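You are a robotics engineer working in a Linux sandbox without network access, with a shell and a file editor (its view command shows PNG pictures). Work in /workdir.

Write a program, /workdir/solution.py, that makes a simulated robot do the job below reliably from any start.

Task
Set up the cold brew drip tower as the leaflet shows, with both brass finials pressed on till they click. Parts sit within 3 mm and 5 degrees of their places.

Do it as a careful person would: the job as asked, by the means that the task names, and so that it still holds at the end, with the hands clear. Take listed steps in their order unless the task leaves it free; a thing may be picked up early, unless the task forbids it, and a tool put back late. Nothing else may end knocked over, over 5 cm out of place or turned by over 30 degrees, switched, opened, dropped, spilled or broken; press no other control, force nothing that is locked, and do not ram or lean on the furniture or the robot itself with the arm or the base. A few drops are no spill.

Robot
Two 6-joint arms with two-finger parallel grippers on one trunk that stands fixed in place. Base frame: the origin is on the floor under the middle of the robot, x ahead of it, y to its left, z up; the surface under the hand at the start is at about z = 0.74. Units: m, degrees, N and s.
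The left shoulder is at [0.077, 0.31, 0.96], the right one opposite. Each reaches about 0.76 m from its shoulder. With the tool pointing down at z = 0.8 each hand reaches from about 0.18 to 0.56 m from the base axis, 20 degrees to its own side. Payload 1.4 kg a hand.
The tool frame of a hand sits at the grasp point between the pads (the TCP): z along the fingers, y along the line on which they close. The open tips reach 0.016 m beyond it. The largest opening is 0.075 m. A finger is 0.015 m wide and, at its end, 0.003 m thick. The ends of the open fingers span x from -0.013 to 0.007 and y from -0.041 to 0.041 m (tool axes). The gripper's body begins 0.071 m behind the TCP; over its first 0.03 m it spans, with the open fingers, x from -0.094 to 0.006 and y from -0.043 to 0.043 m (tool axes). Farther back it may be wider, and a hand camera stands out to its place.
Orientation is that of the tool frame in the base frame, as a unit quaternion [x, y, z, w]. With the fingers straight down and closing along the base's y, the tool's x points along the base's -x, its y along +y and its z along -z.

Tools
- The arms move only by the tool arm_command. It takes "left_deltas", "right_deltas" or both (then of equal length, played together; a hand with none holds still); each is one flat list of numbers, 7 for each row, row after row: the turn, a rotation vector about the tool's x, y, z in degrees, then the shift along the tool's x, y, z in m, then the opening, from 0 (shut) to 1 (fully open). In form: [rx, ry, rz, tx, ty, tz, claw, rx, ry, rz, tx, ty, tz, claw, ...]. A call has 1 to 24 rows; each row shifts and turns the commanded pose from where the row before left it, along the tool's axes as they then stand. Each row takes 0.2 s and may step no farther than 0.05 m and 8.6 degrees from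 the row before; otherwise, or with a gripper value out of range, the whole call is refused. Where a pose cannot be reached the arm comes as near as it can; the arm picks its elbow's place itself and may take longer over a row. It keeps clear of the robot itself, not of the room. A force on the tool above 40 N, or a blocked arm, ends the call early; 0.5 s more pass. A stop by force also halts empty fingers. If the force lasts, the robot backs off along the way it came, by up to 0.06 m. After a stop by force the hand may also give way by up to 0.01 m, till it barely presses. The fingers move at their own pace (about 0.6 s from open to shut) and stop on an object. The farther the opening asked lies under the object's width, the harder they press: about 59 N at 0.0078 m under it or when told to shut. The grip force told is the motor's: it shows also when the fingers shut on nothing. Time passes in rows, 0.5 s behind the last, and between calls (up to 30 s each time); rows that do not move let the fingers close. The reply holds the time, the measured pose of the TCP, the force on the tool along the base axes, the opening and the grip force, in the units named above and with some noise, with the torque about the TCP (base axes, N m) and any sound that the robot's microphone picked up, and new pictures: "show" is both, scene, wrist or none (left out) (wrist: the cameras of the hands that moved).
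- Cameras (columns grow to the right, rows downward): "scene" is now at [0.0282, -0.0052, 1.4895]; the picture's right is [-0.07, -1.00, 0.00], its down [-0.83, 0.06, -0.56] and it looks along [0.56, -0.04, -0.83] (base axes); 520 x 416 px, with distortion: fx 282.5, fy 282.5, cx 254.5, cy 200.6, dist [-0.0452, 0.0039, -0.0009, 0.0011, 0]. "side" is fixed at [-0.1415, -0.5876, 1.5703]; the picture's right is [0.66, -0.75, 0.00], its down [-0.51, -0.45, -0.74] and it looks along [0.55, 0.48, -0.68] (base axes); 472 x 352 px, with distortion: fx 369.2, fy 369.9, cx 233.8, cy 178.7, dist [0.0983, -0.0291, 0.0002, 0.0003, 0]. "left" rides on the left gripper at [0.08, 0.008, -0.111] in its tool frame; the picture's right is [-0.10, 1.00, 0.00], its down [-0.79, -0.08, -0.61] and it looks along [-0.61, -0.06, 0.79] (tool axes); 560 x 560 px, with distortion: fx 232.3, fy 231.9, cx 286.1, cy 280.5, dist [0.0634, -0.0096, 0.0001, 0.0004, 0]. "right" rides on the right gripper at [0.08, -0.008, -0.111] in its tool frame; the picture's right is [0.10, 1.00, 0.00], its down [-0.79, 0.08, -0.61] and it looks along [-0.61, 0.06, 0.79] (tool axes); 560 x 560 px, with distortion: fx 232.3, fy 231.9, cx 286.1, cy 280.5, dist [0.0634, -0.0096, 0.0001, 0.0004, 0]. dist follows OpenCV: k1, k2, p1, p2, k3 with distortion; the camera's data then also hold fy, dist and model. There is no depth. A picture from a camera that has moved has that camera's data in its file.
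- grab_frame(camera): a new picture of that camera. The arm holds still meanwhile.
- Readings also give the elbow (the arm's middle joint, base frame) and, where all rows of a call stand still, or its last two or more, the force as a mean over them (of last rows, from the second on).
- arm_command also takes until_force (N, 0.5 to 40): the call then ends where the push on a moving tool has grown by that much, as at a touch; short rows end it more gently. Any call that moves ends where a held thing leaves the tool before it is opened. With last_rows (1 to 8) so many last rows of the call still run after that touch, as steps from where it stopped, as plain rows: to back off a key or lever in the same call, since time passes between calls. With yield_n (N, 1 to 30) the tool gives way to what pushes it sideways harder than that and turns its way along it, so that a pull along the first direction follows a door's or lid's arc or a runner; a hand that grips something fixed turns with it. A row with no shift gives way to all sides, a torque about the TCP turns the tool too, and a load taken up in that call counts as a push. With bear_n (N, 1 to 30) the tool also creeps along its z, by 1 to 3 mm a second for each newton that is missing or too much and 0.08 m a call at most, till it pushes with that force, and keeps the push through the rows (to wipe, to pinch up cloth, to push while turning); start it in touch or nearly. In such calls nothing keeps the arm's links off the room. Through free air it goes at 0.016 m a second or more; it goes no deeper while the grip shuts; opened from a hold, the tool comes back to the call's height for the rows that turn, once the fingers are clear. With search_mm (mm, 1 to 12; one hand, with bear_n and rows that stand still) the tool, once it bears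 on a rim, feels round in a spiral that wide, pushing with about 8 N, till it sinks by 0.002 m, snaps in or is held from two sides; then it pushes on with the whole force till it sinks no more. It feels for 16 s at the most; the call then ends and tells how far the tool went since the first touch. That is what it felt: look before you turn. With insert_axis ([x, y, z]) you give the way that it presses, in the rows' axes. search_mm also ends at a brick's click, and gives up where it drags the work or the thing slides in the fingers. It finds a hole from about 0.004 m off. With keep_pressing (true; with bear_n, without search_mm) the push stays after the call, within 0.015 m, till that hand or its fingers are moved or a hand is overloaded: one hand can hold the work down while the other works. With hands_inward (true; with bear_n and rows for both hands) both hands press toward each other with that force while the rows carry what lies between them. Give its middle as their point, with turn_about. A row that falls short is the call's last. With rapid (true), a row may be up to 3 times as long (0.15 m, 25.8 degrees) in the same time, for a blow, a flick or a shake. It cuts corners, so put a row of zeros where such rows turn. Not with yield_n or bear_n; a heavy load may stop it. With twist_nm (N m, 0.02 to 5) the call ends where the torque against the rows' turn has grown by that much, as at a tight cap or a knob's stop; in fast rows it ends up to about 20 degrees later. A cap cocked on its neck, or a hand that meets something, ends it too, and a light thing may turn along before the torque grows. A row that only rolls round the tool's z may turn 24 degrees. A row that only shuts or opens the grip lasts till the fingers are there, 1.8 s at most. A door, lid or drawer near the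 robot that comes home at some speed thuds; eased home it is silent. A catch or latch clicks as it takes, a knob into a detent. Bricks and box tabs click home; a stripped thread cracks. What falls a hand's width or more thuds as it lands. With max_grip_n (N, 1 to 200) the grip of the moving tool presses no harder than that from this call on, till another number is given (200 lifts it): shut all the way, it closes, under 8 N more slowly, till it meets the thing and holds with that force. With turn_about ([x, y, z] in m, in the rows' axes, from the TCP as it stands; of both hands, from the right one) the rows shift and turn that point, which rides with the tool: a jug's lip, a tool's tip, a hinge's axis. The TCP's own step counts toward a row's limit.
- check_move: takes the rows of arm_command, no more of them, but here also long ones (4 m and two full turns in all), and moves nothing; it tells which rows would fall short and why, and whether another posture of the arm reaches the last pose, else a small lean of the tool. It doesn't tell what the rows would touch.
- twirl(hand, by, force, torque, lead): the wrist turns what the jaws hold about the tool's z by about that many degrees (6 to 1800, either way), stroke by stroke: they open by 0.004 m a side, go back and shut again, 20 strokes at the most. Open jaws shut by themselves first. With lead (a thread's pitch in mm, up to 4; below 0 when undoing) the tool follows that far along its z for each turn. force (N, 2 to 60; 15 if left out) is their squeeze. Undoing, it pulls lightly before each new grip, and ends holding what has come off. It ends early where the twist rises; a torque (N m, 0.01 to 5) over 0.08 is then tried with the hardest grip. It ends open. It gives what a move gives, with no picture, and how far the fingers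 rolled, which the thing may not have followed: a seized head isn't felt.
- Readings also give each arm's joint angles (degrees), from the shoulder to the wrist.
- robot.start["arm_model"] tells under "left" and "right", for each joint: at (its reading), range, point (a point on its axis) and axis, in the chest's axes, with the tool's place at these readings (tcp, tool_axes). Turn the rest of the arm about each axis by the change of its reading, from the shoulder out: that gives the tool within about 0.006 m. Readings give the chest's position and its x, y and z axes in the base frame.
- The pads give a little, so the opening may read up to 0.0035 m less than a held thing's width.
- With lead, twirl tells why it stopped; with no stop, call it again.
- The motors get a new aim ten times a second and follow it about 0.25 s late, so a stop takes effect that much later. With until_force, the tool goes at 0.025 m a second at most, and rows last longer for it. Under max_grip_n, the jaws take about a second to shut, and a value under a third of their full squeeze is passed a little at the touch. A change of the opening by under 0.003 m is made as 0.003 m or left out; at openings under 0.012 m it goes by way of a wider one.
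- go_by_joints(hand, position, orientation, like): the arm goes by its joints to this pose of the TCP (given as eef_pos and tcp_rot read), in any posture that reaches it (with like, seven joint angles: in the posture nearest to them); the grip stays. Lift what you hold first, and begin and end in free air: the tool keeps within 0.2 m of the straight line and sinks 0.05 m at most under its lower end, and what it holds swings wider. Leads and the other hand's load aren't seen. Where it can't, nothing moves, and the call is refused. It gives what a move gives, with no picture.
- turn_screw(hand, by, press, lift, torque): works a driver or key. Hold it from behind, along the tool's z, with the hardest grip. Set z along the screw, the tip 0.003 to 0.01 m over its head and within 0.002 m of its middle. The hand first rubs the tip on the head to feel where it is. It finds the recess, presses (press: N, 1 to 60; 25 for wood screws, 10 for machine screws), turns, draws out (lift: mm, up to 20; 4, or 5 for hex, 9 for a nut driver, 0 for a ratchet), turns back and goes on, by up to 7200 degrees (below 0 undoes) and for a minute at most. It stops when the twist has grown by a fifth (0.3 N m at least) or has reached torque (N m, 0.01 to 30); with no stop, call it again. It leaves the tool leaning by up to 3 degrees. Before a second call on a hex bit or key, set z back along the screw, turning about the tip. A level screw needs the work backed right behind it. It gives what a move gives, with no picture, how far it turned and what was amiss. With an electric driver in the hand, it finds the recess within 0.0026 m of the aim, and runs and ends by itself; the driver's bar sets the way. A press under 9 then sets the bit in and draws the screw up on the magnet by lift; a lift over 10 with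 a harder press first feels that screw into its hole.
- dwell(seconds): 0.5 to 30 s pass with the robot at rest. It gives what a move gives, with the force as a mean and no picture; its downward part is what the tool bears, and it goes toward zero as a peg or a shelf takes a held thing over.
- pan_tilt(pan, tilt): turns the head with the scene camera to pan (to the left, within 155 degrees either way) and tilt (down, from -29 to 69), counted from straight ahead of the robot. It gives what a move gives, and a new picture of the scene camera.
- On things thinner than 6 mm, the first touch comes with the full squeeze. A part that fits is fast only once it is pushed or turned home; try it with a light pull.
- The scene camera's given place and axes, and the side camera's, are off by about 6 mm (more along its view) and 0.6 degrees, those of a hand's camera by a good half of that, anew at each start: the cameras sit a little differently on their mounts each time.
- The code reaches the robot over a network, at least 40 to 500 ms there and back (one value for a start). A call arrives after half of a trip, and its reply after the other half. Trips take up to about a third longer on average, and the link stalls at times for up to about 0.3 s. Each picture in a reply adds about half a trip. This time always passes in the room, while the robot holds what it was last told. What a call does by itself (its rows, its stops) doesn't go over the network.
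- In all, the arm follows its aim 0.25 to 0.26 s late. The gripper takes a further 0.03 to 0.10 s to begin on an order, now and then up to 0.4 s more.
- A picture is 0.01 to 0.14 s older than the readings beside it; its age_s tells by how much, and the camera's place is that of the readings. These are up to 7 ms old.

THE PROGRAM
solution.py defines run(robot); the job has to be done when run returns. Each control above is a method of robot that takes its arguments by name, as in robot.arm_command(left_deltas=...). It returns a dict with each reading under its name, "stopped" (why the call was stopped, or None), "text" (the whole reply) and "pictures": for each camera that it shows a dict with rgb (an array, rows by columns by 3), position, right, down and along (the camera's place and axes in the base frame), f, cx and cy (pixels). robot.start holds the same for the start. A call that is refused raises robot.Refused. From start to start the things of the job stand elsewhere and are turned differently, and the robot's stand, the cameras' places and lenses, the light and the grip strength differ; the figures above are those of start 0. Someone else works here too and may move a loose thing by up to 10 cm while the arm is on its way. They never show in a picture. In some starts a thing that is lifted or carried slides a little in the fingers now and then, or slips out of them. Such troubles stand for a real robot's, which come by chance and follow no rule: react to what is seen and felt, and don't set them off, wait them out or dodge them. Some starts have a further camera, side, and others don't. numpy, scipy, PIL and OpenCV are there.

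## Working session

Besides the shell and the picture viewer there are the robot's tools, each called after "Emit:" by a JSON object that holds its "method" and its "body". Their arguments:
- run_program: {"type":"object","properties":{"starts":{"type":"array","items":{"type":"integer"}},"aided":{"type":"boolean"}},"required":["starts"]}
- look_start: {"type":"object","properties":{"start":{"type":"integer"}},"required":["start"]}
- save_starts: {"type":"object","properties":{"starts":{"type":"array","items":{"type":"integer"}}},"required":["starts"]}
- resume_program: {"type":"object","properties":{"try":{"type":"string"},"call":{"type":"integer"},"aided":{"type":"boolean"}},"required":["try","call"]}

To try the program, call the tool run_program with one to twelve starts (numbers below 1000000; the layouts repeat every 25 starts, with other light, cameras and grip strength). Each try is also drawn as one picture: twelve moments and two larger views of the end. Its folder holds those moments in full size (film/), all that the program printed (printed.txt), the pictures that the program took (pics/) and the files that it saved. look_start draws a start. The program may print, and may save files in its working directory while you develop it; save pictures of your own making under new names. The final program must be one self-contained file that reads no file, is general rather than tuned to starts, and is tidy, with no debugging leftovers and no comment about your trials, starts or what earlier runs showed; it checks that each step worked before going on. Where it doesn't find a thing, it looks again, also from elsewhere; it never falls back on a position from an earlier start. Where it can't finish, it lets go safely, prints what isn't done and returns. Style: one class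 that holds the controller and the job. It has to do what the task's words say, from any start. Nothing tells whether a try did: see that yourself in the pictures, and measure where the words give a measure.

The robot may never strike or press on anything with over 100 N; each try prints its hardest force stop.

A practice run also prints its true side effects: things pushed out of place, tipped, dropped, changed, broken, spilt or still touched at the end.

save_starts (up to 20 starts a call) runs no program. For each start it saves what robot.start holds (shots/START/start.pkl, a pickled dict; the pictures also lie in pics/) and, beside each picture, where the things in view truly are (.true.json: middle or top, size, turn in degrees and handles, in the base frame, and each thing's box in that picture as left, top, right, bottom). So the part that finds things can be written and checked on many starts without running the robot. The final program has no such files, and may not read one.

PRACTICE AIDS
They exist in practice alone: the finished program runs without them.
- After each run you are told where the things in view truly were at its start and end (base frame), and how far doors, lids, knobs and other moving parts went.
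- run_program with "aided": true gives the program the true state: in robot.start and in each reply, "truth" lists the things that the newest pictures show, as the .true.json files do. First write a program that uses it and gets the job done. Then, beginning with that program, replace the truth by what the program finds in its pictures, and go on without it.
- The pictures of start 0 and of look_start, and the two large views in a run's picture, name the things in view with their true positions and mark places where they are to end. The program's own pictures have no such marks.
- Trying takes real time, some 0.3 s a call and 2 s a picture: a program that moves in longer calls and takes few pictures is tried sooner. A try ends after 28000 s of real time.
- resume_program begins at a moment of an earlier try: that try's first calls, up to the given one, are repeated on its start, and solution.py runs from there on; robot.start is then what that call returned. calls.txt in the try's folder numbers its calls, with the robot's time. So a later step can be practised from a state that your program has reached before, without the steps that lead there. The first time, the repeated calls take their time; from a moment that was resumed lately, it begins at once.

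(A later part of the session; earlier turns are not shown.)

```bash
cd /workdir && sed -n 330,566p dev/main.py
```

```text
def visible_edges(shape, eye):
    """Points, directions and lengths of the edges that face an eye given in the shape's frame."""
    sight = eye - shape.points
    facing = (sight[:, 0] * shape.along[:, 1] - sight[:, 1] * shape.along[:, 0]) \
        / np.linalg.norm(sight[:, :2], axis=1).clip(1e-6)
    above = sight[:, 2] > 0
    shows = np.choose(shape.seen.astype(int), [
        facing > 0.05, (facing < -0.05) & above, above | (facing > 0), ~above | (facing > 0), above, ~above,
        (facing < 0) == above, True])
    points, along, length = [shape.points[shows]], [shape.along[shows]], [shape.length[shows]]
    for r0, z0, r1, z1, x, y in shape.flanks:
        e = eye - [x, y, 0]
        graze = (r0 + (r1 - r0) * (e[2] - z0) / (z1 - z0)) / max(np.hypot(*e[:2]), 1e-6)
        if abs(graze) >= 1:
            continue
        size = np.hypot(r1 - r0, z1 - z0)
        n = int(max(2, size / MM))
        at = (np.arange(n)[:, None] + 0.5) / n
        for side in (-1, 1):
            angle = np.arctan2(e[1], e[0]) + side * np.arccos(graze)
            out = np.array([np.cos(angle), np.sin(angle), 0])
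            a, b = out * r0 + [x, y, z0], out * r1 + [x, y, z1]
            points.append(a + at * (b - a))
            along.append(np.tile(side * (b - a) / size, (n, 1)))
            length.append(np.full(n, size / n))
    return np.concatenate(points), np.concatenate(along), np.concatenate(length)


def hidden_by(shape, eye, points, own):
    """Which points the shape hides from the eye, all in the shape's frame."""
    ray = points - eye
    end = 1 - MM / np.linalg.norm(ray, axis=1)
    rise = np.where(np.abs(ray[:, 2]) < 1e-9, 1e-9, ray[:, 2])
    hidden = np.zeros(len(points), bool)
    grow = -0.4 * MM if own else 0.0
    for r0, z0, r1, z1, x, y in shape.cones + ([] if own else shape.glass):
        a, b = (z0 - grow - eye[2]) / rise, (z1 + grow - eye[2]) / rise
        first, last = np.maximum(np.minimum(a, b), 0), np.minimum(np.maximum(a, b), end)
        slope = (r1 - r0) / (z1 - z0)
        r, dr, e = r0 + grow + slope * (eye[2] - z0), slope * rise, eye[:2] - [x, y]
        A, B, C = ray[:, 0] ** 2 + ray[:, 1] ** 2 - dr ** 2, ray[:, :2] @ e - r * dr, e @ e - r * r
        nearest = np.clip(-B / np.where(np.abs(A) < 1e-12, 1e-12, A), first, last)
        hidden |= (first < last) & (np.minimum.reduce([A * t * t + 2 * B * t + C for t in (first, last, nearest)]) < 0)
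    for normals, reach, hole in shape.slabs:
        speed = ray @ normals.T
        speed = np.where(np.abs(speed) < 1e-9, 1e-9, speed)
        t = (reach - normals @ eye) / speed
        first = np.where(speed < 0, t, 0).max(1).clip(0)
        last = np.minimum(np.where(speed > 0, t, 1).min(1), end)
        widest = np.maximum(*[np.linalg.norm(eye[:2] + u[:, None] * ray[:, :2], axis=1) for u in (first, last)])
        hidden |= (first < last) & (widest > hole + 0.3 * MM)
    return hidden


def distance_to(shape, points):
    """Distance of points in the shape's frame from its solids; below zero inside."""
    best = np.full(points.shape[:-1], np.inf)
    height = points[..., 2]
    parts = []
    for r0, z0, r1, z1, x, y in shape.cones + shape.glass:
        r = r0 + (r1 - r0) * np.clip((height - z0) / (z1 - z0), 0, 1)
        parts.append((np.hypot(points[..., 0] - x, points[..., 1] - y) - r, np.maximum(z0 - height, height - z1)))
    for normals, reach, hole in shape.slabs:
        beyond = points @ normals.T - reach
        aside = beyond[..., :-2].max(-1)
        if hole:
            aside = np.maximum(aside, hole - np.hypot(points[..., 0], points[..., 1]))
        parts.append((aside, beyond[..., -2:].max(-1)))
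    for x, y, length, width, top in shape.bars:
        parts.append((np.maximum(abs(points[..., 0] - x) - length / 2, abs(points[..., 1] - y) - width / 2),
                      height - top))
    for aside, beyond in parts:
        best = np.minimum(best, np.hypot(aside.clip(0), beyond.clip(0)) + np.maximum(aside, beyond).clip(None, 0))
    return best


def stances(kind):
    """The poses in which a part can rest on a level surface, upright first. A lying one has its foot toward -x."""
    shape, found = SHAPES[kind], [np.eye(4)]
    if kind == "plate":
        return found
    profile = np.c_[np.hypot(*shape.skin[:, :2].T), shape.skin[:, 2]] / MM
    outline = cv2.convexHull(np.vstack([profile, profile * [-1, 1]]).astype(np.float32))
    corners = cv2.approxPolyDP(outline, 1.5, True)[:, 0] * MM
    for a, b in zip(corners, np.roll(corners, -1, 0)):
        length = np.linalg.norm(b - a)
        along = (b - a) / length
        out = along[::-1] * [1, -1]
        balance = (shape.centre[::2] - a) @ along
        if out[0] > -0.1 and out[1] > -0.5 and length > 0.016 and -0.004 < balance < length + 0.004:
            found.append(pose(UP * (out @ a), turn([0, np.arctan2(out[0], -out[1]), 0])))
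    return found


def resting(kind, stance, spot, heading):
    """A part in a stance with its middle over a spot."""
    T = spun(heading) @ stance
    return shifted(T, spot - apply(T, SHAPES[kind].centre) * [1, 1, 0])


@lru_cache(64)
def gripper_balls(opening):
    """The hand as balls in the tool frame (x, y, z, radius): the fingers, and all behind them."""
    fingers = []
    for z in (14, 6, -4, -16, -30, -44, -58):
        back, thick = -7 - 0.7 * (14 - z), np.interp(z, (-54, -13, 15), (23, 7, 2.4))
        for x in np.linspace(back, 6, int((6 - back) / 14) + 2):
            fingers += [(x, side * (opening / MM / 2 + y), z, 1) for side in (-1, 1) for y in (0, thick)]
    half = max(43, opening / MM / 2 + 27) - 8
    body = [(x, y, z, 9) for x in np.linspace(-86, -1, 6) for y in np.linspace(-half, half, 7) for z in (-69, -92)]
    body += [(-44, 0, z, 33) for z in range(-115, -260, -25)] + [(-100, 0, -165, 40), CAMERA_BALL]
    body += [(x, 0, -122, 6) for x in range(0, 70, 10)]
    return np.array(fingers) * MM, np.array(body) * MM


# ---------------------------------------------------------------- pictures

def make_view(picture, camera):
    height, width = picture["rgb"].shape[:2]
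    return SimpleNamespace(
        camera=camera, image=picture["rgb"].astype(np.float32), size=np.array([width, height]),
        focal=np.array([picture["f"], picture.get("fy", picture["f"])]),
        middle=np.array([picture["cx"], picture["cy"]]), dist=np.asarray(picture.get("dist", np.zeros(5)), float),
        free=np.ones((height, width), np.uint8), responses={})


def camera_pose(picture):
    u, _, v = np.linalg.svd(np.c_[picture["right"], picture["down"], picture["along"]])
    return pose(picture["position"], u @ v)


def pixels(view, points):
    """Pixels of points in the camera's frame."""
    depth = np.maximum(points[..., 2], 1e-3)
    x, y = points[..., 0] / depth, points[..., 1] / depth
    k1, k2, p1, p2, k3 = view.dist
    r2 = x * x + y * y
    q = np.minimum(r2, 3.5)
    gain = 1 + q * (k1 + q * (k2 + q * k3))
    return np.stack([x * gain + 2 * p1 * x * y + p2 * (r2 + 2 * x * x),
                     y * gain + p1 * (r2 + 2 * y * y) + 2 * p2 * x * y], -1) * view.focal + view.middle


def inside(view, uv):
    return (uv[..., 0] > 3) & (uv[..., 0] < view.size[0] - 4) & (uv[..., 1] > 3) & (uv[..., 1] < view.size[1] - 4)


def usable(view, uv):
    """Whether pixels lie in the picture and clear of the robot, and their whole-number places."""
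    within = inside(view, uv)
    whole = np.where(within[..., None], uv, 0).round().astype(int)
    return within & (view.free[whole[..., 1], whole[..., 0]] > 0), whole


def mask_own_gripper(view, opening):
    blocked = np.zeros_like(view.free)
    solids = [(FINGER_CORNERS + [0, opening / 2, 0]) * [1, side, 1] for side in (-1, 1)]
    half = max(0.043, opening / 2 + 0.027)
    solids.append([(x, y, z) for x in (0.008, -0.094) for y in (-half, half) for z in (-0.061, -0.11)])
    solids.append([(x, y, z) for x in (-0.012, -0.07) for y in (-0.03, 0.03) for z in (-0.1, -0.17)])
    for corners in solids:
        uv = pixels(view, apply(inv(view.camera.local), corners)).clip(-2000, 2000)
        cv2.fillConvexPoly(blocked, cv2.convexHull(uv.round().astype(np.int32)), 1)
    view.free = 1 - cv2.dilate(blocked, np.ones((5, 5), np.uint8))


def edge_samples(view, things, blockers, spacing):
    """For each thing, evenly spaced points on those of its edges that the picture should show."""
    camera = world(view.camera)
    eye = camera[:3, 3]
    solids = [(b, world(b)) for b in blockers]
    found = []
    for thing in things:
        T = world(thing)
        points, along, length = visible_edges(thing.shape, apply(inv(T), eye))
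        M = inv(camera) @ T
        seen = apply(M, points)
        uv = pixels(view, seen)
        step = pixels(view, seen + along @ M[:3, :3].T * 1e-4) - uv
        speed = np.linalg.norm(step, axis=1).clip(1e-9)
        count = np.floor(np.cumsum(np.minimum(speed * length / 1e-4 / spacing, 1)))
        keep = np.flatnonzero((np.diff(count, prepend=0) > 0) & (seen[:, 2] > 0.02) & usable(view, uv)[0])
        places = apply(T, points[keep])
        rays = (places - eye) / np.linalg.norm(places - eye, axis=1)[:, None]
        clear = np.ones(len(keep), bool)
        for blocker, B in solids:
            centre = apply(B, blocker.shape.centre) - eye
            near = clear & (centre @ centre - (rays @ centre) ** 2 < blocker.shape.radius ** 2)
            if near.any():
                back = inv(B)
                clear[near] = ~hidden_by(blocker.shape, apply(back, eye), apply(back, places[near]), blocker is thing)
        keep = keep[clear]
        if len(keep):
            found.append(SimpleNamespace(view=view, thing=thing, points=points[keep], along=along[keep], uv=uv[keep],
                                         normal=np.c_[-step[keep, 1], step[keep, 0]] / speed[keep, None]))
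    return found


def find_edges(samples, reach):
    """Notes the colour steps across each sample: how far off they lie and how clear they are."""
    offsets = np.arange(-reach - 2, reach + 2.01, 0.5)
    across = samples.uv[:, None] + offsets[:, None] * samples.normal[:, None]
    aside = samples.normal[:, None, ::-1] * [1, -1]
    colours = sum(cv2.remap(samples.view.image, (across + k * aside).astype(np.float32), None, cv2.INTER_CUBIC,
                            borderMode=cv2.BORDER_REPLICATE) for k in (-1.2, 0, 1.2)) / 3
    colours = (colours[:, :-2] + 2 * colours[:, 1:-1] + colours[:, 2:]) / 4
    step = np.linalg.norm(colours[:, 3:] - colours[:, :-3], axis=2) / 1.5
    level = (colours[:, 4:-1] + colours[:, 1:-4]).mean(2) / 2
    a, b, c = step[:, :-2], step[:, 1:-1], step[:, 2:]
    contrast = b / (2.5 + 0.03 * level)
    peak = (b > a) & (b >= c) & (contrast > 0.7)
    samples.offsets = np.where(peak, offsets[3:-4] + 0.25 + 0.25 * (a - c) / np.minimum(a - 2 * b + c, -1e-6), 0)
    samples.clarity = np.where(peak, contrast ** 2 / (contrast ** 2 + 4), 0)


def edge_equations(samples, loose, scale):
    """Misfit of the samples in pixels, its weights, and how it changes with each loose node."""
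    view = samples.view
    places = apply(world(samples.thing), samples.points)
    camera = world(view.camera)
    seen = apply(inv(camera), places)
    uv = pixels(view, seen)
    misfit = samples.offsets - np.sum((uv - samples.uv) * samples.normal, 1)[:, None]
    likely = samples.clarity * np.exp(-0.5 * (misfit / scale) ** 2)
    best = np.arange(len(uv)), likely.argmax(1)
    samples.match = likely[best]
    weight = likely[best] / (likely.sum(1) + 0.15) * np.sqrt(samples.clarity[best]) / max(scale, 0.7) ** 2
    pull = np.stack([np.sum((pixels(view, seen + 1e-5 * axis) - uv) * samples.normal, 1) / 1e-5
                     for axis in np.eye(3)], 1) @ camera[:3, :3].T
    moved, moving = lineage(samples.thing), lineage(view.camera)
    columns, slopes = [], []
    for k, (n, leeway, _) in enumerate(loose):
        sign = (n.name in moved) - (n.name in moving)
        if sign:
            T = world(n)
            slopes.append(sign * np.c_[pull @ T[:3, :3], np.cross(places - T[:3, 3], pull) @ T[:3, :3]] @ leeway)
            columns += range(6 * k, 6 * k + 6)
```

```bash
cd /workdir && sed -n 1,470p dev/job.py
```

```text
class DripTower:
    """Finds the parts, and stacks them in the leaflet's order. A step that goes wrong raises RuntimeError; the
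    table is then looked over again, and the job goes on from what is found."""

    def __init__(self, robot):
        self.robot = robot
        self.state = robot.start
        self.things = {}
        self.parts = []
        self.lost = []
        self.tried = []
        self.head = None
        self.heard = ""
        self.arms = {}
        for hand in HANDS:
            tool = node(hand, self.reading(hand))
            picture = robot.start["pictures"][hand]
            camera = node(hand + " camera", inv(tool.local) @ camera_pose(picture), tool)
            self.arms[hand] = SimpleNamespace(tool=tool, camera=camera, claw=1.0, held=None, misses=0, lessons=[],
                                              model=None, last=None, parked=False)
            self.find_mount(hand, picture)
            for y in (-0.15, 0.15):
                T = pose([0.42, 0.2 * side_of(hand) + y, 0.88], tool_axes(0, 0.3))
                self.learn(hand, T, np.zeros(6), spread(6, 6, 4, 4) ** 2)

    # ------------------------------------------------------------ where the hands truly are

    def reading(self, hand):
        return pose(self.state[hand + "_eef_pos"], Rotation.from_quat(self.state[hand + "_tcp_rot"]).as_matrix())

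    def opening(self, hand):
        return self.state[hand + "_opening"]

    def find_mount(self, hand, picture):
        """Finds how the camera sits on the hand from the outline of the open fingers."""
        arm = self.arms[hand]
        fingers = [node(f"finger {side}", pose([0, side * self.opening(hand) / 2, 0]), arm.tool,
                        make_shape(wire=FINGER_OUTLINE * [1, side, 1])) for side in (-1, 1)]
        return locate([make_view(picture, arm.camera)], fingers, arm.camera, spread(3.5, 3.5, 0.2, 0.2)).mean

    def learn(self, hand, reading, error, doubt):
        """Adds a seen error of the reading to the arm's error model, a Gaussian process."""
        arm = self.arms[hand]
        arm.lessons = arm.lessons[-39:] + [(reading, error_terms(hand, reading), error, doubt + CHANCE_ERROR)]
        readings, terms, errors, doubts = zip(*arm.lessons)
        readings, terms = np.array(readings), np.vstack(terms)
        K = terms @ terms.T + np.kron([likeness(readings, other) for other in readings], LOCAL_ERROR)
        for k, doubt in enumerate(doubts):
            K[6 * k:6 * k + 6, 6 * k:6 * k + 6] += doubt
        back = np.linalg.inv(K)
        arm.model = SimpleNamespace(readings=readings, terms=terms, back=back, weights=back @ np.concatenate(errors))

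    def expected_error(self, hand, reading):
        """The error of a reading, as a twist in the tool frame, and its covariance."""
        model = self.arms[hand].model
        terms = error_terms(hand, reading)
        link = terms @ model.terms.T + np.kron(likeness(model.readings, reading), LOCAL_ERROR)
        return link @ model.weights, terms @ terms.T + LOCAL_ERROR + CHANCE_ERROR - link @ model.back @ link.T

    def error_at(self, hand, reading):
        """The expected error, with what the newest picture showed beyond it."""
        error, last = self.expected_error(hand, reading)[0], self.arms[hand].last
        return exp6(error if last is None else error + likeness(reading, last[0]) ** 2 * last[1])

    def reading_for(self, hand, true):
        reading = true
        for _ in range(2):
            reading = true @ inv(self.error_at(hand, reading))
        return reading

    def tool(self, hand):
        return self.arms[hand].tool.local

    # ------------------------------------------------------------ moving

    def row(self, hand, here, there):
        twist = log6(inv(here) @ there)
        return [*twist[3:] / DEG, *twist[:3], self.arms[hand].claw]

    def command(self, hand, rows, **options):
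        self.state = self.robot.arm_command(**{hand + "_deltas": np.ravel(rows).tolist()}, **options)
        self.heard += self.state["text"].lower()
        arm = self.arms[hand]
        arm.tool.local = self.reading(hand) @ self.error_at(hand, self.reading(hand))
        return self.state["stopped"]

    def move(self, hand, targets, step=0.03, settle=False, **options):
        """Goes through true tool poses. With settle, the last millimetres always come from above and from the
        same side, which takes up the play of the joints."""
        arm = self.arms[hand]
        arm.parked = False
        goals = [self.reading_for(hand, T) for T in targets]
        legs = [(goal, step) for goal in goals]
        if settle:
            aside = shifted(goals[-1], 0.005 * posture(hand, goals[-1]).across * side_of(hand) + 0.006 * UP)
            legs[-1:] = [(aside, step), (aside, step), (goals[-1], 0.002)]
        rows, here = [], self.reading(hand)
        for goal, pace in legs:
            way = log6(inv(here) @ goal)
            n = int(np.ceil(max(np.linalg.norm(way[:3]) / pace, np.linalg.norm(way[3:]) / (6 * DEG), 1)))
            shares = np.r_[0.4, np.ones(n - 1), 0.45, 0.15] if n > 1 and pace > 0.01 else np.ones(n)
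            start = here
            for share in np.cumsum(shares) / shares.sum():
                there = start @ exp6(way * share)
                rows.append(self.row(hand, here, there))
                here = there
        if settle:
            rows.append([0] * 6 + [arm.claw])
        for first in range(0, len(rows), 24):
            stopped = self.command(hand, rows[first:first + 24], **options)
            if stopped and "until_force" in options:
                return
            if stopped:
                raise RuntimeError(f"the {hand} arm was stopped: {stopped}")

    def set_fingers(self, hand, opening, **options):
        arm = self.arms[hand]
        arm.claw = min(opening / 0.075, 1.0)
        self.command(hand, [[0] * 6 + [arm.claw]] * 2, **options)

    def let_go(self, hand):
        """Eases the grip before opening, lest the springy pads flick the part."""
        arm = self.arms[hand]
        self.set_fingers(hand, 0, max_grip_n=6)
        self.set_fingers(hand, self.opening(hand) + 0.004)
        self.set_fingers(hand, HANDLING[arm.held.kind].gap)
        attach(arm.held, None)
        arm.held = None

    def gaps(self, points, but=None):
        """How far points are from the table, the walls and the known things but one."""
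        across = points[..., 1] - (world(self.things["base"])[1, 3] if self.things else 0)
        gaps = np.minimum(points[..., 2] - TABLE, WALLS - abs(across))
        for thing in self.things.values():
            if thing is not but:
                local = apply(inv(world(thing)), points)
                near = np.linalg.norm(local - thing.shape.centre, axis=-1) < thing.shape.radius + 0.07
                if near.any():
                    gaps[near] = np.minimum(gaps[near], distance_to(thing.shape, local[near]))
        return gaps

    def surface(self, start, direction, but=None):
        """Where a ray first meets something."""
        points = start + np.arange(0, 1.3, 0.001)[:, None] * direction / np.linalg.norm(direction)
        return points[np.argmax(self.gaps(points, but) < 0.0005)]

    def clearance(self, hand, poses, opening, part=None, carried=None):
        """How near the arm and the fingers come to anything but a part, at each of the tool poses. If that part
        is carried (its pose in the tool frame), it counts with the fingers."""
        fingers, body = gripper_balls(opening)
        balls = np.vstack([body, fingers])
        if carried is not None:
            skin = apply(carried, part.shape.skin)
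            balls = np.vstack([balls, np.c_[skin, np.zeros(len(skin))]])
        poses = np.asarray(poses)
        points = balls[:, :3] @ poses[:, :3, :3].transpose(0, 2, 1) + poses[:, None, :3, 3]
        elbow, bend = [point[:, None] for point in posture(hand, poses).points[2:4]]
        gaps = self.gaps(np.hstack([points, bend + np.linspace(0, 0.6, 5)[:, None] * (elbow - bend)]), part)
        gaps, forearm = np.minimum(gaps[:, :-5], distance_to_stand(points) + 0.01) - balls[:, 3], gaps[:, -5:] - 0.04
        return np.minimum(gaps[:, :len(body)].min(1), forearm.min(1)), gaps[:, len(body):].min(1)

    def room(self, hand, poses):
        """The least room to a limit of the arm over true tool poses."""
        poses = np.asarray(poses)
        rough, half = posture(hand, poses).room.min(), (len(poses) + 1) // 2
        if not -15 * DEG < rough < 22 * DEG:
            return rough
        return min(posture(hand, some @ inv(self.error_at(hand, end))).room.min()
                   for some, end in ((poses[:half], poses[0]), (poses[-half:], poses[-1])))

    def route(self, hand, start, goal, opening, part=None, carried=None):
        """The first way from one tool pose to another that stays clear of everything, and its spare clearance."""
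        best, room = (None, -1.0), min(DEG, self.room(hand, [start]) - DEG)
        for corners in ways(hand, start, goal):
            path = np.array([T for a, b in zip(corners, corners[1:]) for T in waypoints(a, b)])
            if self.room(hand, path) < room:
                continue
            gaps = np.minimum(*self.clearance(hand, path, opening, part, carried))
            wanted = np.minimum(0.025, np.minimum(*[
                min(gaps[end], 0.012) - 0.002 + 0.25 * np.linalg.norm(path[:, :2, 3] - path[end, :2, 3], axis=1)
                for end in (0, -1)]))
            spare = np.min(gaps - wanted)
            if spare > best[1]:
                best = [b for a, b in zip(corners, corners[1:]) if not np.allclose(a, b, atol=1e-4)] or [goal], spare
            if spare > 0:
                break
        return best

    def travel(self, hand, goal, settle=True):
        arm = self.arms[hand]
        opening = max(self.opening(hand), arm.claw * 0.075)
        way, spare = self.route(hand, self.tool(hand), goal, opening, arm.held, arm.held and arm.held.local)
        if spare < TIGHTEST:
            raise RuntimeError(f"no clear way for the {hand} hand")
        self.move(hand, way, 0.025 if arm.held else 0.04, settle)

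    def raised(self, hand, T, height):
        """A tool pose lifted straight up toward a height over the table, as far as the arm can."""
        lifts = np.arange(0, max(TABLE + height - T[2, 3], 0) + 0.005, 0.01)
        return next((P for P in (shifted(T, lift * UP) for lift in lifts[::-1]) if self.room(hand, [P]) > 3 * DEG), T)

    def above(self, hand, kind, grip):
        """Where a hand first stops on its way to a grip: higher than any loose part."""
        return self.raised(hand, waiting(kind, grip), 0.16)

    def park(self, hand):
        arm = self.arms[hand]
        if not arm.parked:
            self.travel(hand, parking(hand), settle=False)
            arm.parked = True

    def make_way_for(self, hand):
        self.park(HANDS[hand == HANDS[0]])

    # ------------------------------------------------------------ looking

    def survey(self):
        """Finds the base and the trays with their parts, from the head and then with both hands."""
        for hand in HANDS:
            self.move(hand, [self.raised(hand, self.tool(hand), 0.26)])
            self.park(hand)
        for pan, tilt in ((0, 55), (-12, 50), (12, 60)):
            picture = self.robot.pan_tilt(pan=pan, tilt=tilt)["pictures"]["scene"]
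            head = make_view(picture, node("head", camera_pose(picture)))
            supports = {name: node(name, pose([0.46, y, TABLE]), None, SHAPES[name], kind=name, home=None)
                        for name, y in (("base", 0), ("frame tray", 0.25), ("glass tray", -0.25))}
            parts = [node(f"{kind} {k}", place, supports[tray], SHAPES[kind], kind=kind, home=place, step=None,
                          doubt=spread(0.7, 0.1, 0.1, 0.3)) for k, (kind, tray, place) in enumerate(KIT)]
            things = [*supports.values(), *parts]
            if min(locate([head], [t for t in things if name in lineage(t)], support, spread(90, 0, 0, 9),
                          tries=12000, keep=5).mean for name, support in supports.items()) > 0.3:
                break
        else:
            raise RuntimeError("the base and the trays are not to be found")
        fit([head], things, [(head.camera, spread(6, 9, 0.6, 0.6), head.camera.local)]
            + [(t, spread(20, 0, 0, 3), t.local) for t in supports.values()])
        for part in parts:
            part.reviewed = world(part)
        self.head, self.parts, self.things = head, parts, {thing.name: thing for thing in things}
        self.measure(list(supports.values()))

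    def measure(self, supports):
        """Takes a closer look with both hands at supports that only the head has found."""
        for support in supports:
            support.doubt = spread(4, 0, 0, 1)
        for hand in HANDS:
            spot = apply(world(self.things["base"]), [0, 0.11 * side_of(hand), 0.03])
            self.make_way_for(hand)
            for option in self.viewpoints(spot, [hand])[:3]:
                self.travel(hand, option.pose)
                if self.look(hand, search=True).good:
                    break
        for support in supports:
            support.doubt = spread(1, 0, 0, 0.3)

    def viewpoints(self, spot, hands):
        """Tool poses, high over the table, from which a hand's camera has a free sight of a spot."""
        found = []
        for hand, pitch, aside, distance in product(hands, range(-10, 51, 10), range(-60, 61, 20), (0.27, 0.32, 0.38)):
            arm = self.arms[hand]
            R = tool_axes(bearing(hand, spot) + aside * DEG, pitch * DEG)
            sight = R @ [-0.26, 0, 0.966]
            T = pose(spot - distance * sight - R @ arm.camera.local[:3, 3], R)
            if T[2, 3] < TABLE + 0.16 or posture(hand, T).room < 0 or self.room(hand, [T]) < 4 * DEG \
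                    or min(self.clearance(hand, [T], 0.075, arm.held, arm.held and arm.held.local)) < 0.025:
                continue
            hidden = self.gaps(spot + 0.01 * UP - np.arange(0.04, distance, 0.005)[:, None] * sight, arm.held).min() < 0
            cost = (aside / 60) ** 2 + ((pitch - 15) / 30) ** 2 + (distance - 0.27) * 15 + 4 * hidden + 4 * bool(arm.held)
            found.append(SimpleNamespace(hand=hand, pose=T, sight=sight, cost=cost))
        return sorted(found, key=lambda option: option.cost)

    def hand_view(self, hand):
        reply = self.robot.grab_frame(camera=hand)
        self.heard += reply["text"].lower()
        view = make_view(reply["pictures"][hand], self.arms[hand].camera)
        mask_own_gripper(view, self.opening(hand))
        return view

    def look(self, hand, search=False, settled=True, unsure=None, ignore=(), leeway=None):
        """Takes a picture with a hand, and fits the hand, what it holds and all things to it. Only a hand that has
        settled corrects its error model and the supports. The unsure thing gets more leeway this time; those
        under ignore only hide others."""
        arm = self.arms[hand]
        view = self.hand_view(hand)
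        reading = self.reading(hand)
        blockers = list(self.things.values())
        things = [t for t in blockers if t.name not in ignore]
        standing = [t for t in things if t is not arm.held]
        doubt = self.expected_error(hand, reading)[1]
        if leeway is None:
            leeway = np.linalg.cholesky(doubt + spread(1.2, 1.2, 0.2, 0.2) ** 2)
        before = [(n, n.local) for n in things + [arm.tool]]
        loose = [(t, t.doubt * (3 if t is unsure else 1 if settled or t.kind in HANDLING else 0.1),
                  t.local if t.home is None else t.home) for t in things]
        loose.append((arm.tool, 1.5 * leeway, arm.tool.local))
        best = None
        for reach in (leeway, leeway + spread(3, 3, 0.7, 0.7)):
            for n, local in before:
                n.local = local
            if search or best is not None or np.sqrt(np.diag(doubt)[:3].sum()) > 0.002:
                locate([view], standing, arm.tool, reach, blockers, tries=4000 if search or best else 1000, keep=3)
            result = fit([view], things, loose, blockers)
            result.scene = mean_match(result, standing)
            result.poses = [n.local for n, _ in before]
            if best is None or result.scene > best.scene:
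                best = result
            if best.scene > 0.65:
                break
        best.view, best.good = view, best.scene > 0.5
        shown = {hand}.union(*[lineage(t) for t in things if self.shows(best, t)])
        for (n, local), fitted in zip(before, best.poses):
            n.local = fitted if best.good and n.name in shown else local
        if best.good:
            error = log6(inv(reading) @ arm.tool.local)
            if settled:
                self.learn(hand, reading, error, 9 * best.doubt[hand])
            arm.last = reading, error - self.expected_error(hand, reading)[0]
        return best

    def shows(self, seen, thing):
        return seen.count[thing.name] >= 6 and seen.match[thing.name] > 0.42

    def check(self, seen, part=None):
        """Makes sure that a picture shows a part, and that no loose one is plainly out of place. Right in front of
        the camera a millimetre spoils the match, so that tells nothing."""
        if not seen.good:
            raise RuntimeError("the table does not look as it did")
        eye = world(seen.view.camera)[:3, 3]
        missing = [part] if part and seen.count[part.name] >= 6 and not self.shows(seen, part) else []
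        missing += [t for t in self.loose_parts() if seen.count[t.name] >= 40 and seen.match[t.name] < 0.25
                    and np.linalg.norm(middle(t) - eye) > 0.13]
        for thing in missing:
            self.lose(thing)
        if missing:
            raise RuntimeError(f"the {missing[0].kind} is not where it should be")

    # ------------------------------------------------------------ finding again what has moved

    def lose(self, thing):
        if thing.kind in HANDLING and thing.name in self.things and not self.holder(thing):
            self.lost.append(self.things.pop(thing.name))

    def holder(self, part):
        return next((hand for hand in HANDS if self.arms[hand].held is part), None)

    def review(self):
        """Compares a new picture of the head with its last one, and finds again whatever has left its place."""
        for hand in HANDS:
            self.park(hand)
        now = make_view(self.robot.grab_frame(camera="scene")["pictures"]["scene"], self.head.camera)
        moved = [t for t in self.gone(now) if t.kind not in HANDLING]
        for support in moved:
            group = [t for t in self.things.values() if support.name in lineage(t)]
            locate([now], group, support, spread(50, 0, 0, 12), tries=12000, keep=5)
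        for thing in self.gone(now, moved):
            self.lose(thing)
        if moved:
            self.measure(moved)
        if self.lost:
            now.changed = changes(self.head, now)
            for hand in HANDS:
                balls = apply(inv(now.camera.local) @ parking(hand), np.vstack(gripper_balls(0.09))[:, :3])
                cv2.fillConvexPoly(now.changed, cv2.convexHull(pixels(now, balls).round().astype(np.int32)), 0)
            spots = [self.surface(now.camera.local[:3, 3], ray) for ray in rays_through(now, now.changed)]
            for part in sorted(self.lost, key=lambda part: -part.shape.radius):
                self.find(part, now, [spot for spot in spots if 0.22 < spot[0] < 0.8 and abs(spot[1]) < 0.6])
        self.head = now
        for part in self.parts:
            part.reviewed = world(part)

    def gone(self, now, followed=()):
        """The things whose edges showed in the head's last picture and no longer do."""
        things = [t for t in self.things.values() if not self.holder(t)]
        camera = [(now.camera, spread(1, 1, 0.1, 0.1), now.camera.local)]
        was, still = [fit([view], things, camera, scales=(2, 1.3, 0.9), spacing=1.5) for view in (self.head, now)]
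        for thing in things:
            if any(support.name in lineage(thing) for support in followed):
                was.match[thing.name] = 0.5
        return [t for t in things if still.count[t.name] >= 6 and was.match[t.name] > 0.3
                and still.match[t.name] < 0.6 * was.match[t.name]]

    def inspect(self, spot):
        """Two hand pictures of a spot from different sides, with the edges of the known things blanked out."""
        options, views = self.viewpoints(spot, HANDS), []
        while options and len(views) < 2:
            best = min(options, key=lambda option: option.cost)
            self.make_way_for(best.hand)
            self.travel(best.hand, best.pose)
            seen = self.look(best.hand, search=True)
            seen.view.camera = node(f"view {len(views)}", world(seen.view.camera))
            blank_edges(seen.view, seen.groups)
            views.append(seen.view)
            for option in options:
                option.cost += 12 * max(1 - np.linalg.norm(option.sight - best.sight) / 0.8, 0)
        return views

    def find(self, part, head, spots):
        """Searches for a part where it was, at the spots where the head's picture has changed, and then all
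        around."""
        centre = middle(part)
        likely = [self.surface(centre, -UP)] + sorted(spots, key=lambda spot: np.linalg.norm((spot - centre)[:2]))
        steps = sorted(product(np.arange(-3, 4) * 0.05, repeat=2), key=np.linalg.norm)
        around = [self.surface(centre + [x, y, 0.3], -UP) for x, y in steps]
        seats = [world(self.seat(step)) for step in self.open_steps() if step.kind == part.kind]
        near = [(T, spread(3, 3, 3, 2)) for T in [world(part), part.reviewed] + seats] \
            + [(T, spread(6, 10, 9, 8)) for T in seats]
        blockers, best = list(self.things.values()), SimpleNamespace(worth=0)
        twins = [other for other in blockers if other.kind.split()[-1] == part.kind.split()[-1]]

        def credit(T):
            """A part can't be where its like stands, and has hardly come to where the head sees no change."""
            if any(np.linalg.norm(apply(T, part.shape.centre) - middle(twin)) < 0.02 for twin in twins):
                return 0
            probe = node("probe", T, None, part.shape)
            uv = np.vstack([s.uv for s in edge_samples(head, [probe], blockers + [probe], 1.5)] + [np.zeros((0, 2))])
            if len(uv) < 6 or np.linalg.norm((T - part.reviewed)[:3, 3]) < 0.008:
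                return 1
            column, row = uv.round().astype(int).T
            return min(0.6 + cv2.dilate(head.changed, np.ones((3, 3), np.uint8))[row, column].mean(), 1)

        for left, enough in ((likely, 0.58), (around, 0.45)):
            while left and best.worth < enough:
                group = [spot for spot in left if np.linalg.norm(spot - left[0]) < 0.1]
                left = [spot for spot in left if np.linalg.norm(spot - left[0]) >= 0.1]
                views = self.inspect(np.mean(group, 0) + 0.015 * UP)
                floors = [self.surface(spot + 0.005 * UP, -UP) for spot in group]
                for found in search(views, part.shape, near + lying_about(part.kind, floors), blockers):
                    found.worth *= credit(found.local)
                    best = max(best, found, key=lambda result: result.worth)
        if best.worth < 0.38:
            raise RuntimeError(f"the {part.kind} is not to be found")
        self.admit(part, best)

    def admit(self, part, found):
        """Enters a found part. If a seat or a level stance explains the pictures as well, that is where it is."""
        T, centre = found.local, apply(found.local, part.shape.centre)
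        plain = [(self.seat(step), spread(0.5, 0.1, 0.1, 0.3)) for step in self.open_steps()
                 if step.kind == part.kind and (step is part.step or part.kind != "finial")]
        for stance in stances(part.kind):
            heading = heading_of(T) if abs(stance[2, 2]) > 0.99 else np.arctan2(T[1, 2], T[0, 2])
            P = resting(part.kind, stance, centre, heading)
            P = shifted(P, centre - apply(P, part.shape.centre))
            drops = np.arange(0.01, -0.01, -0.0005)[:, None] * UP
            touches = self.gaps(apply(P, part.shape.skin) + drops[:, None]).min(1) < 0
            plain.append((node("stance", shifted(P, drops[touches.argmax()]), step=None), spread(3, 0.3, 0.2, 3)))
        part.parent, part.step, part.home = None, None, None
        part.local, part.doubt = T, spread(1.2, 1.2, 1.2, 0.3)
        for place, leeway in plain:
            P = world(place)
            if np.linalg.norm(apply(P, part.shape.centre) - centre) < 0.006 and askew(P, T) < 15 * DEG:
                result = try_pose(found.views, part.shape, P, leeway, list(self.things.values()))
                if result.worth > found.worth - 0.04 and not place.step:
                    part.local, part.doubt = result.local, level(part.shape, P, spread(1.2, 0.4, 0.2, 1))
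                    break
                there = np.linalg.norm(apply(P, part.shape.centre) - centre) < 0.0025 and askew(P, T) < 3 * DEG
                if place.step and (there or result.worth > found.worth - 0.04
                                   and np.linalg.norm((result.local - P)[:3, 3]) < 0.0025):
                    self.settle(part, place)
                    break
        self.lost.remove(part)
        self.things[part.name] = part

    # ------------------------------------------------------------ planning

    def placed(self, step):
        return next((part for part in self.parts if part.step is step and part.name in self.things), None)

    def open_steps(self):
```

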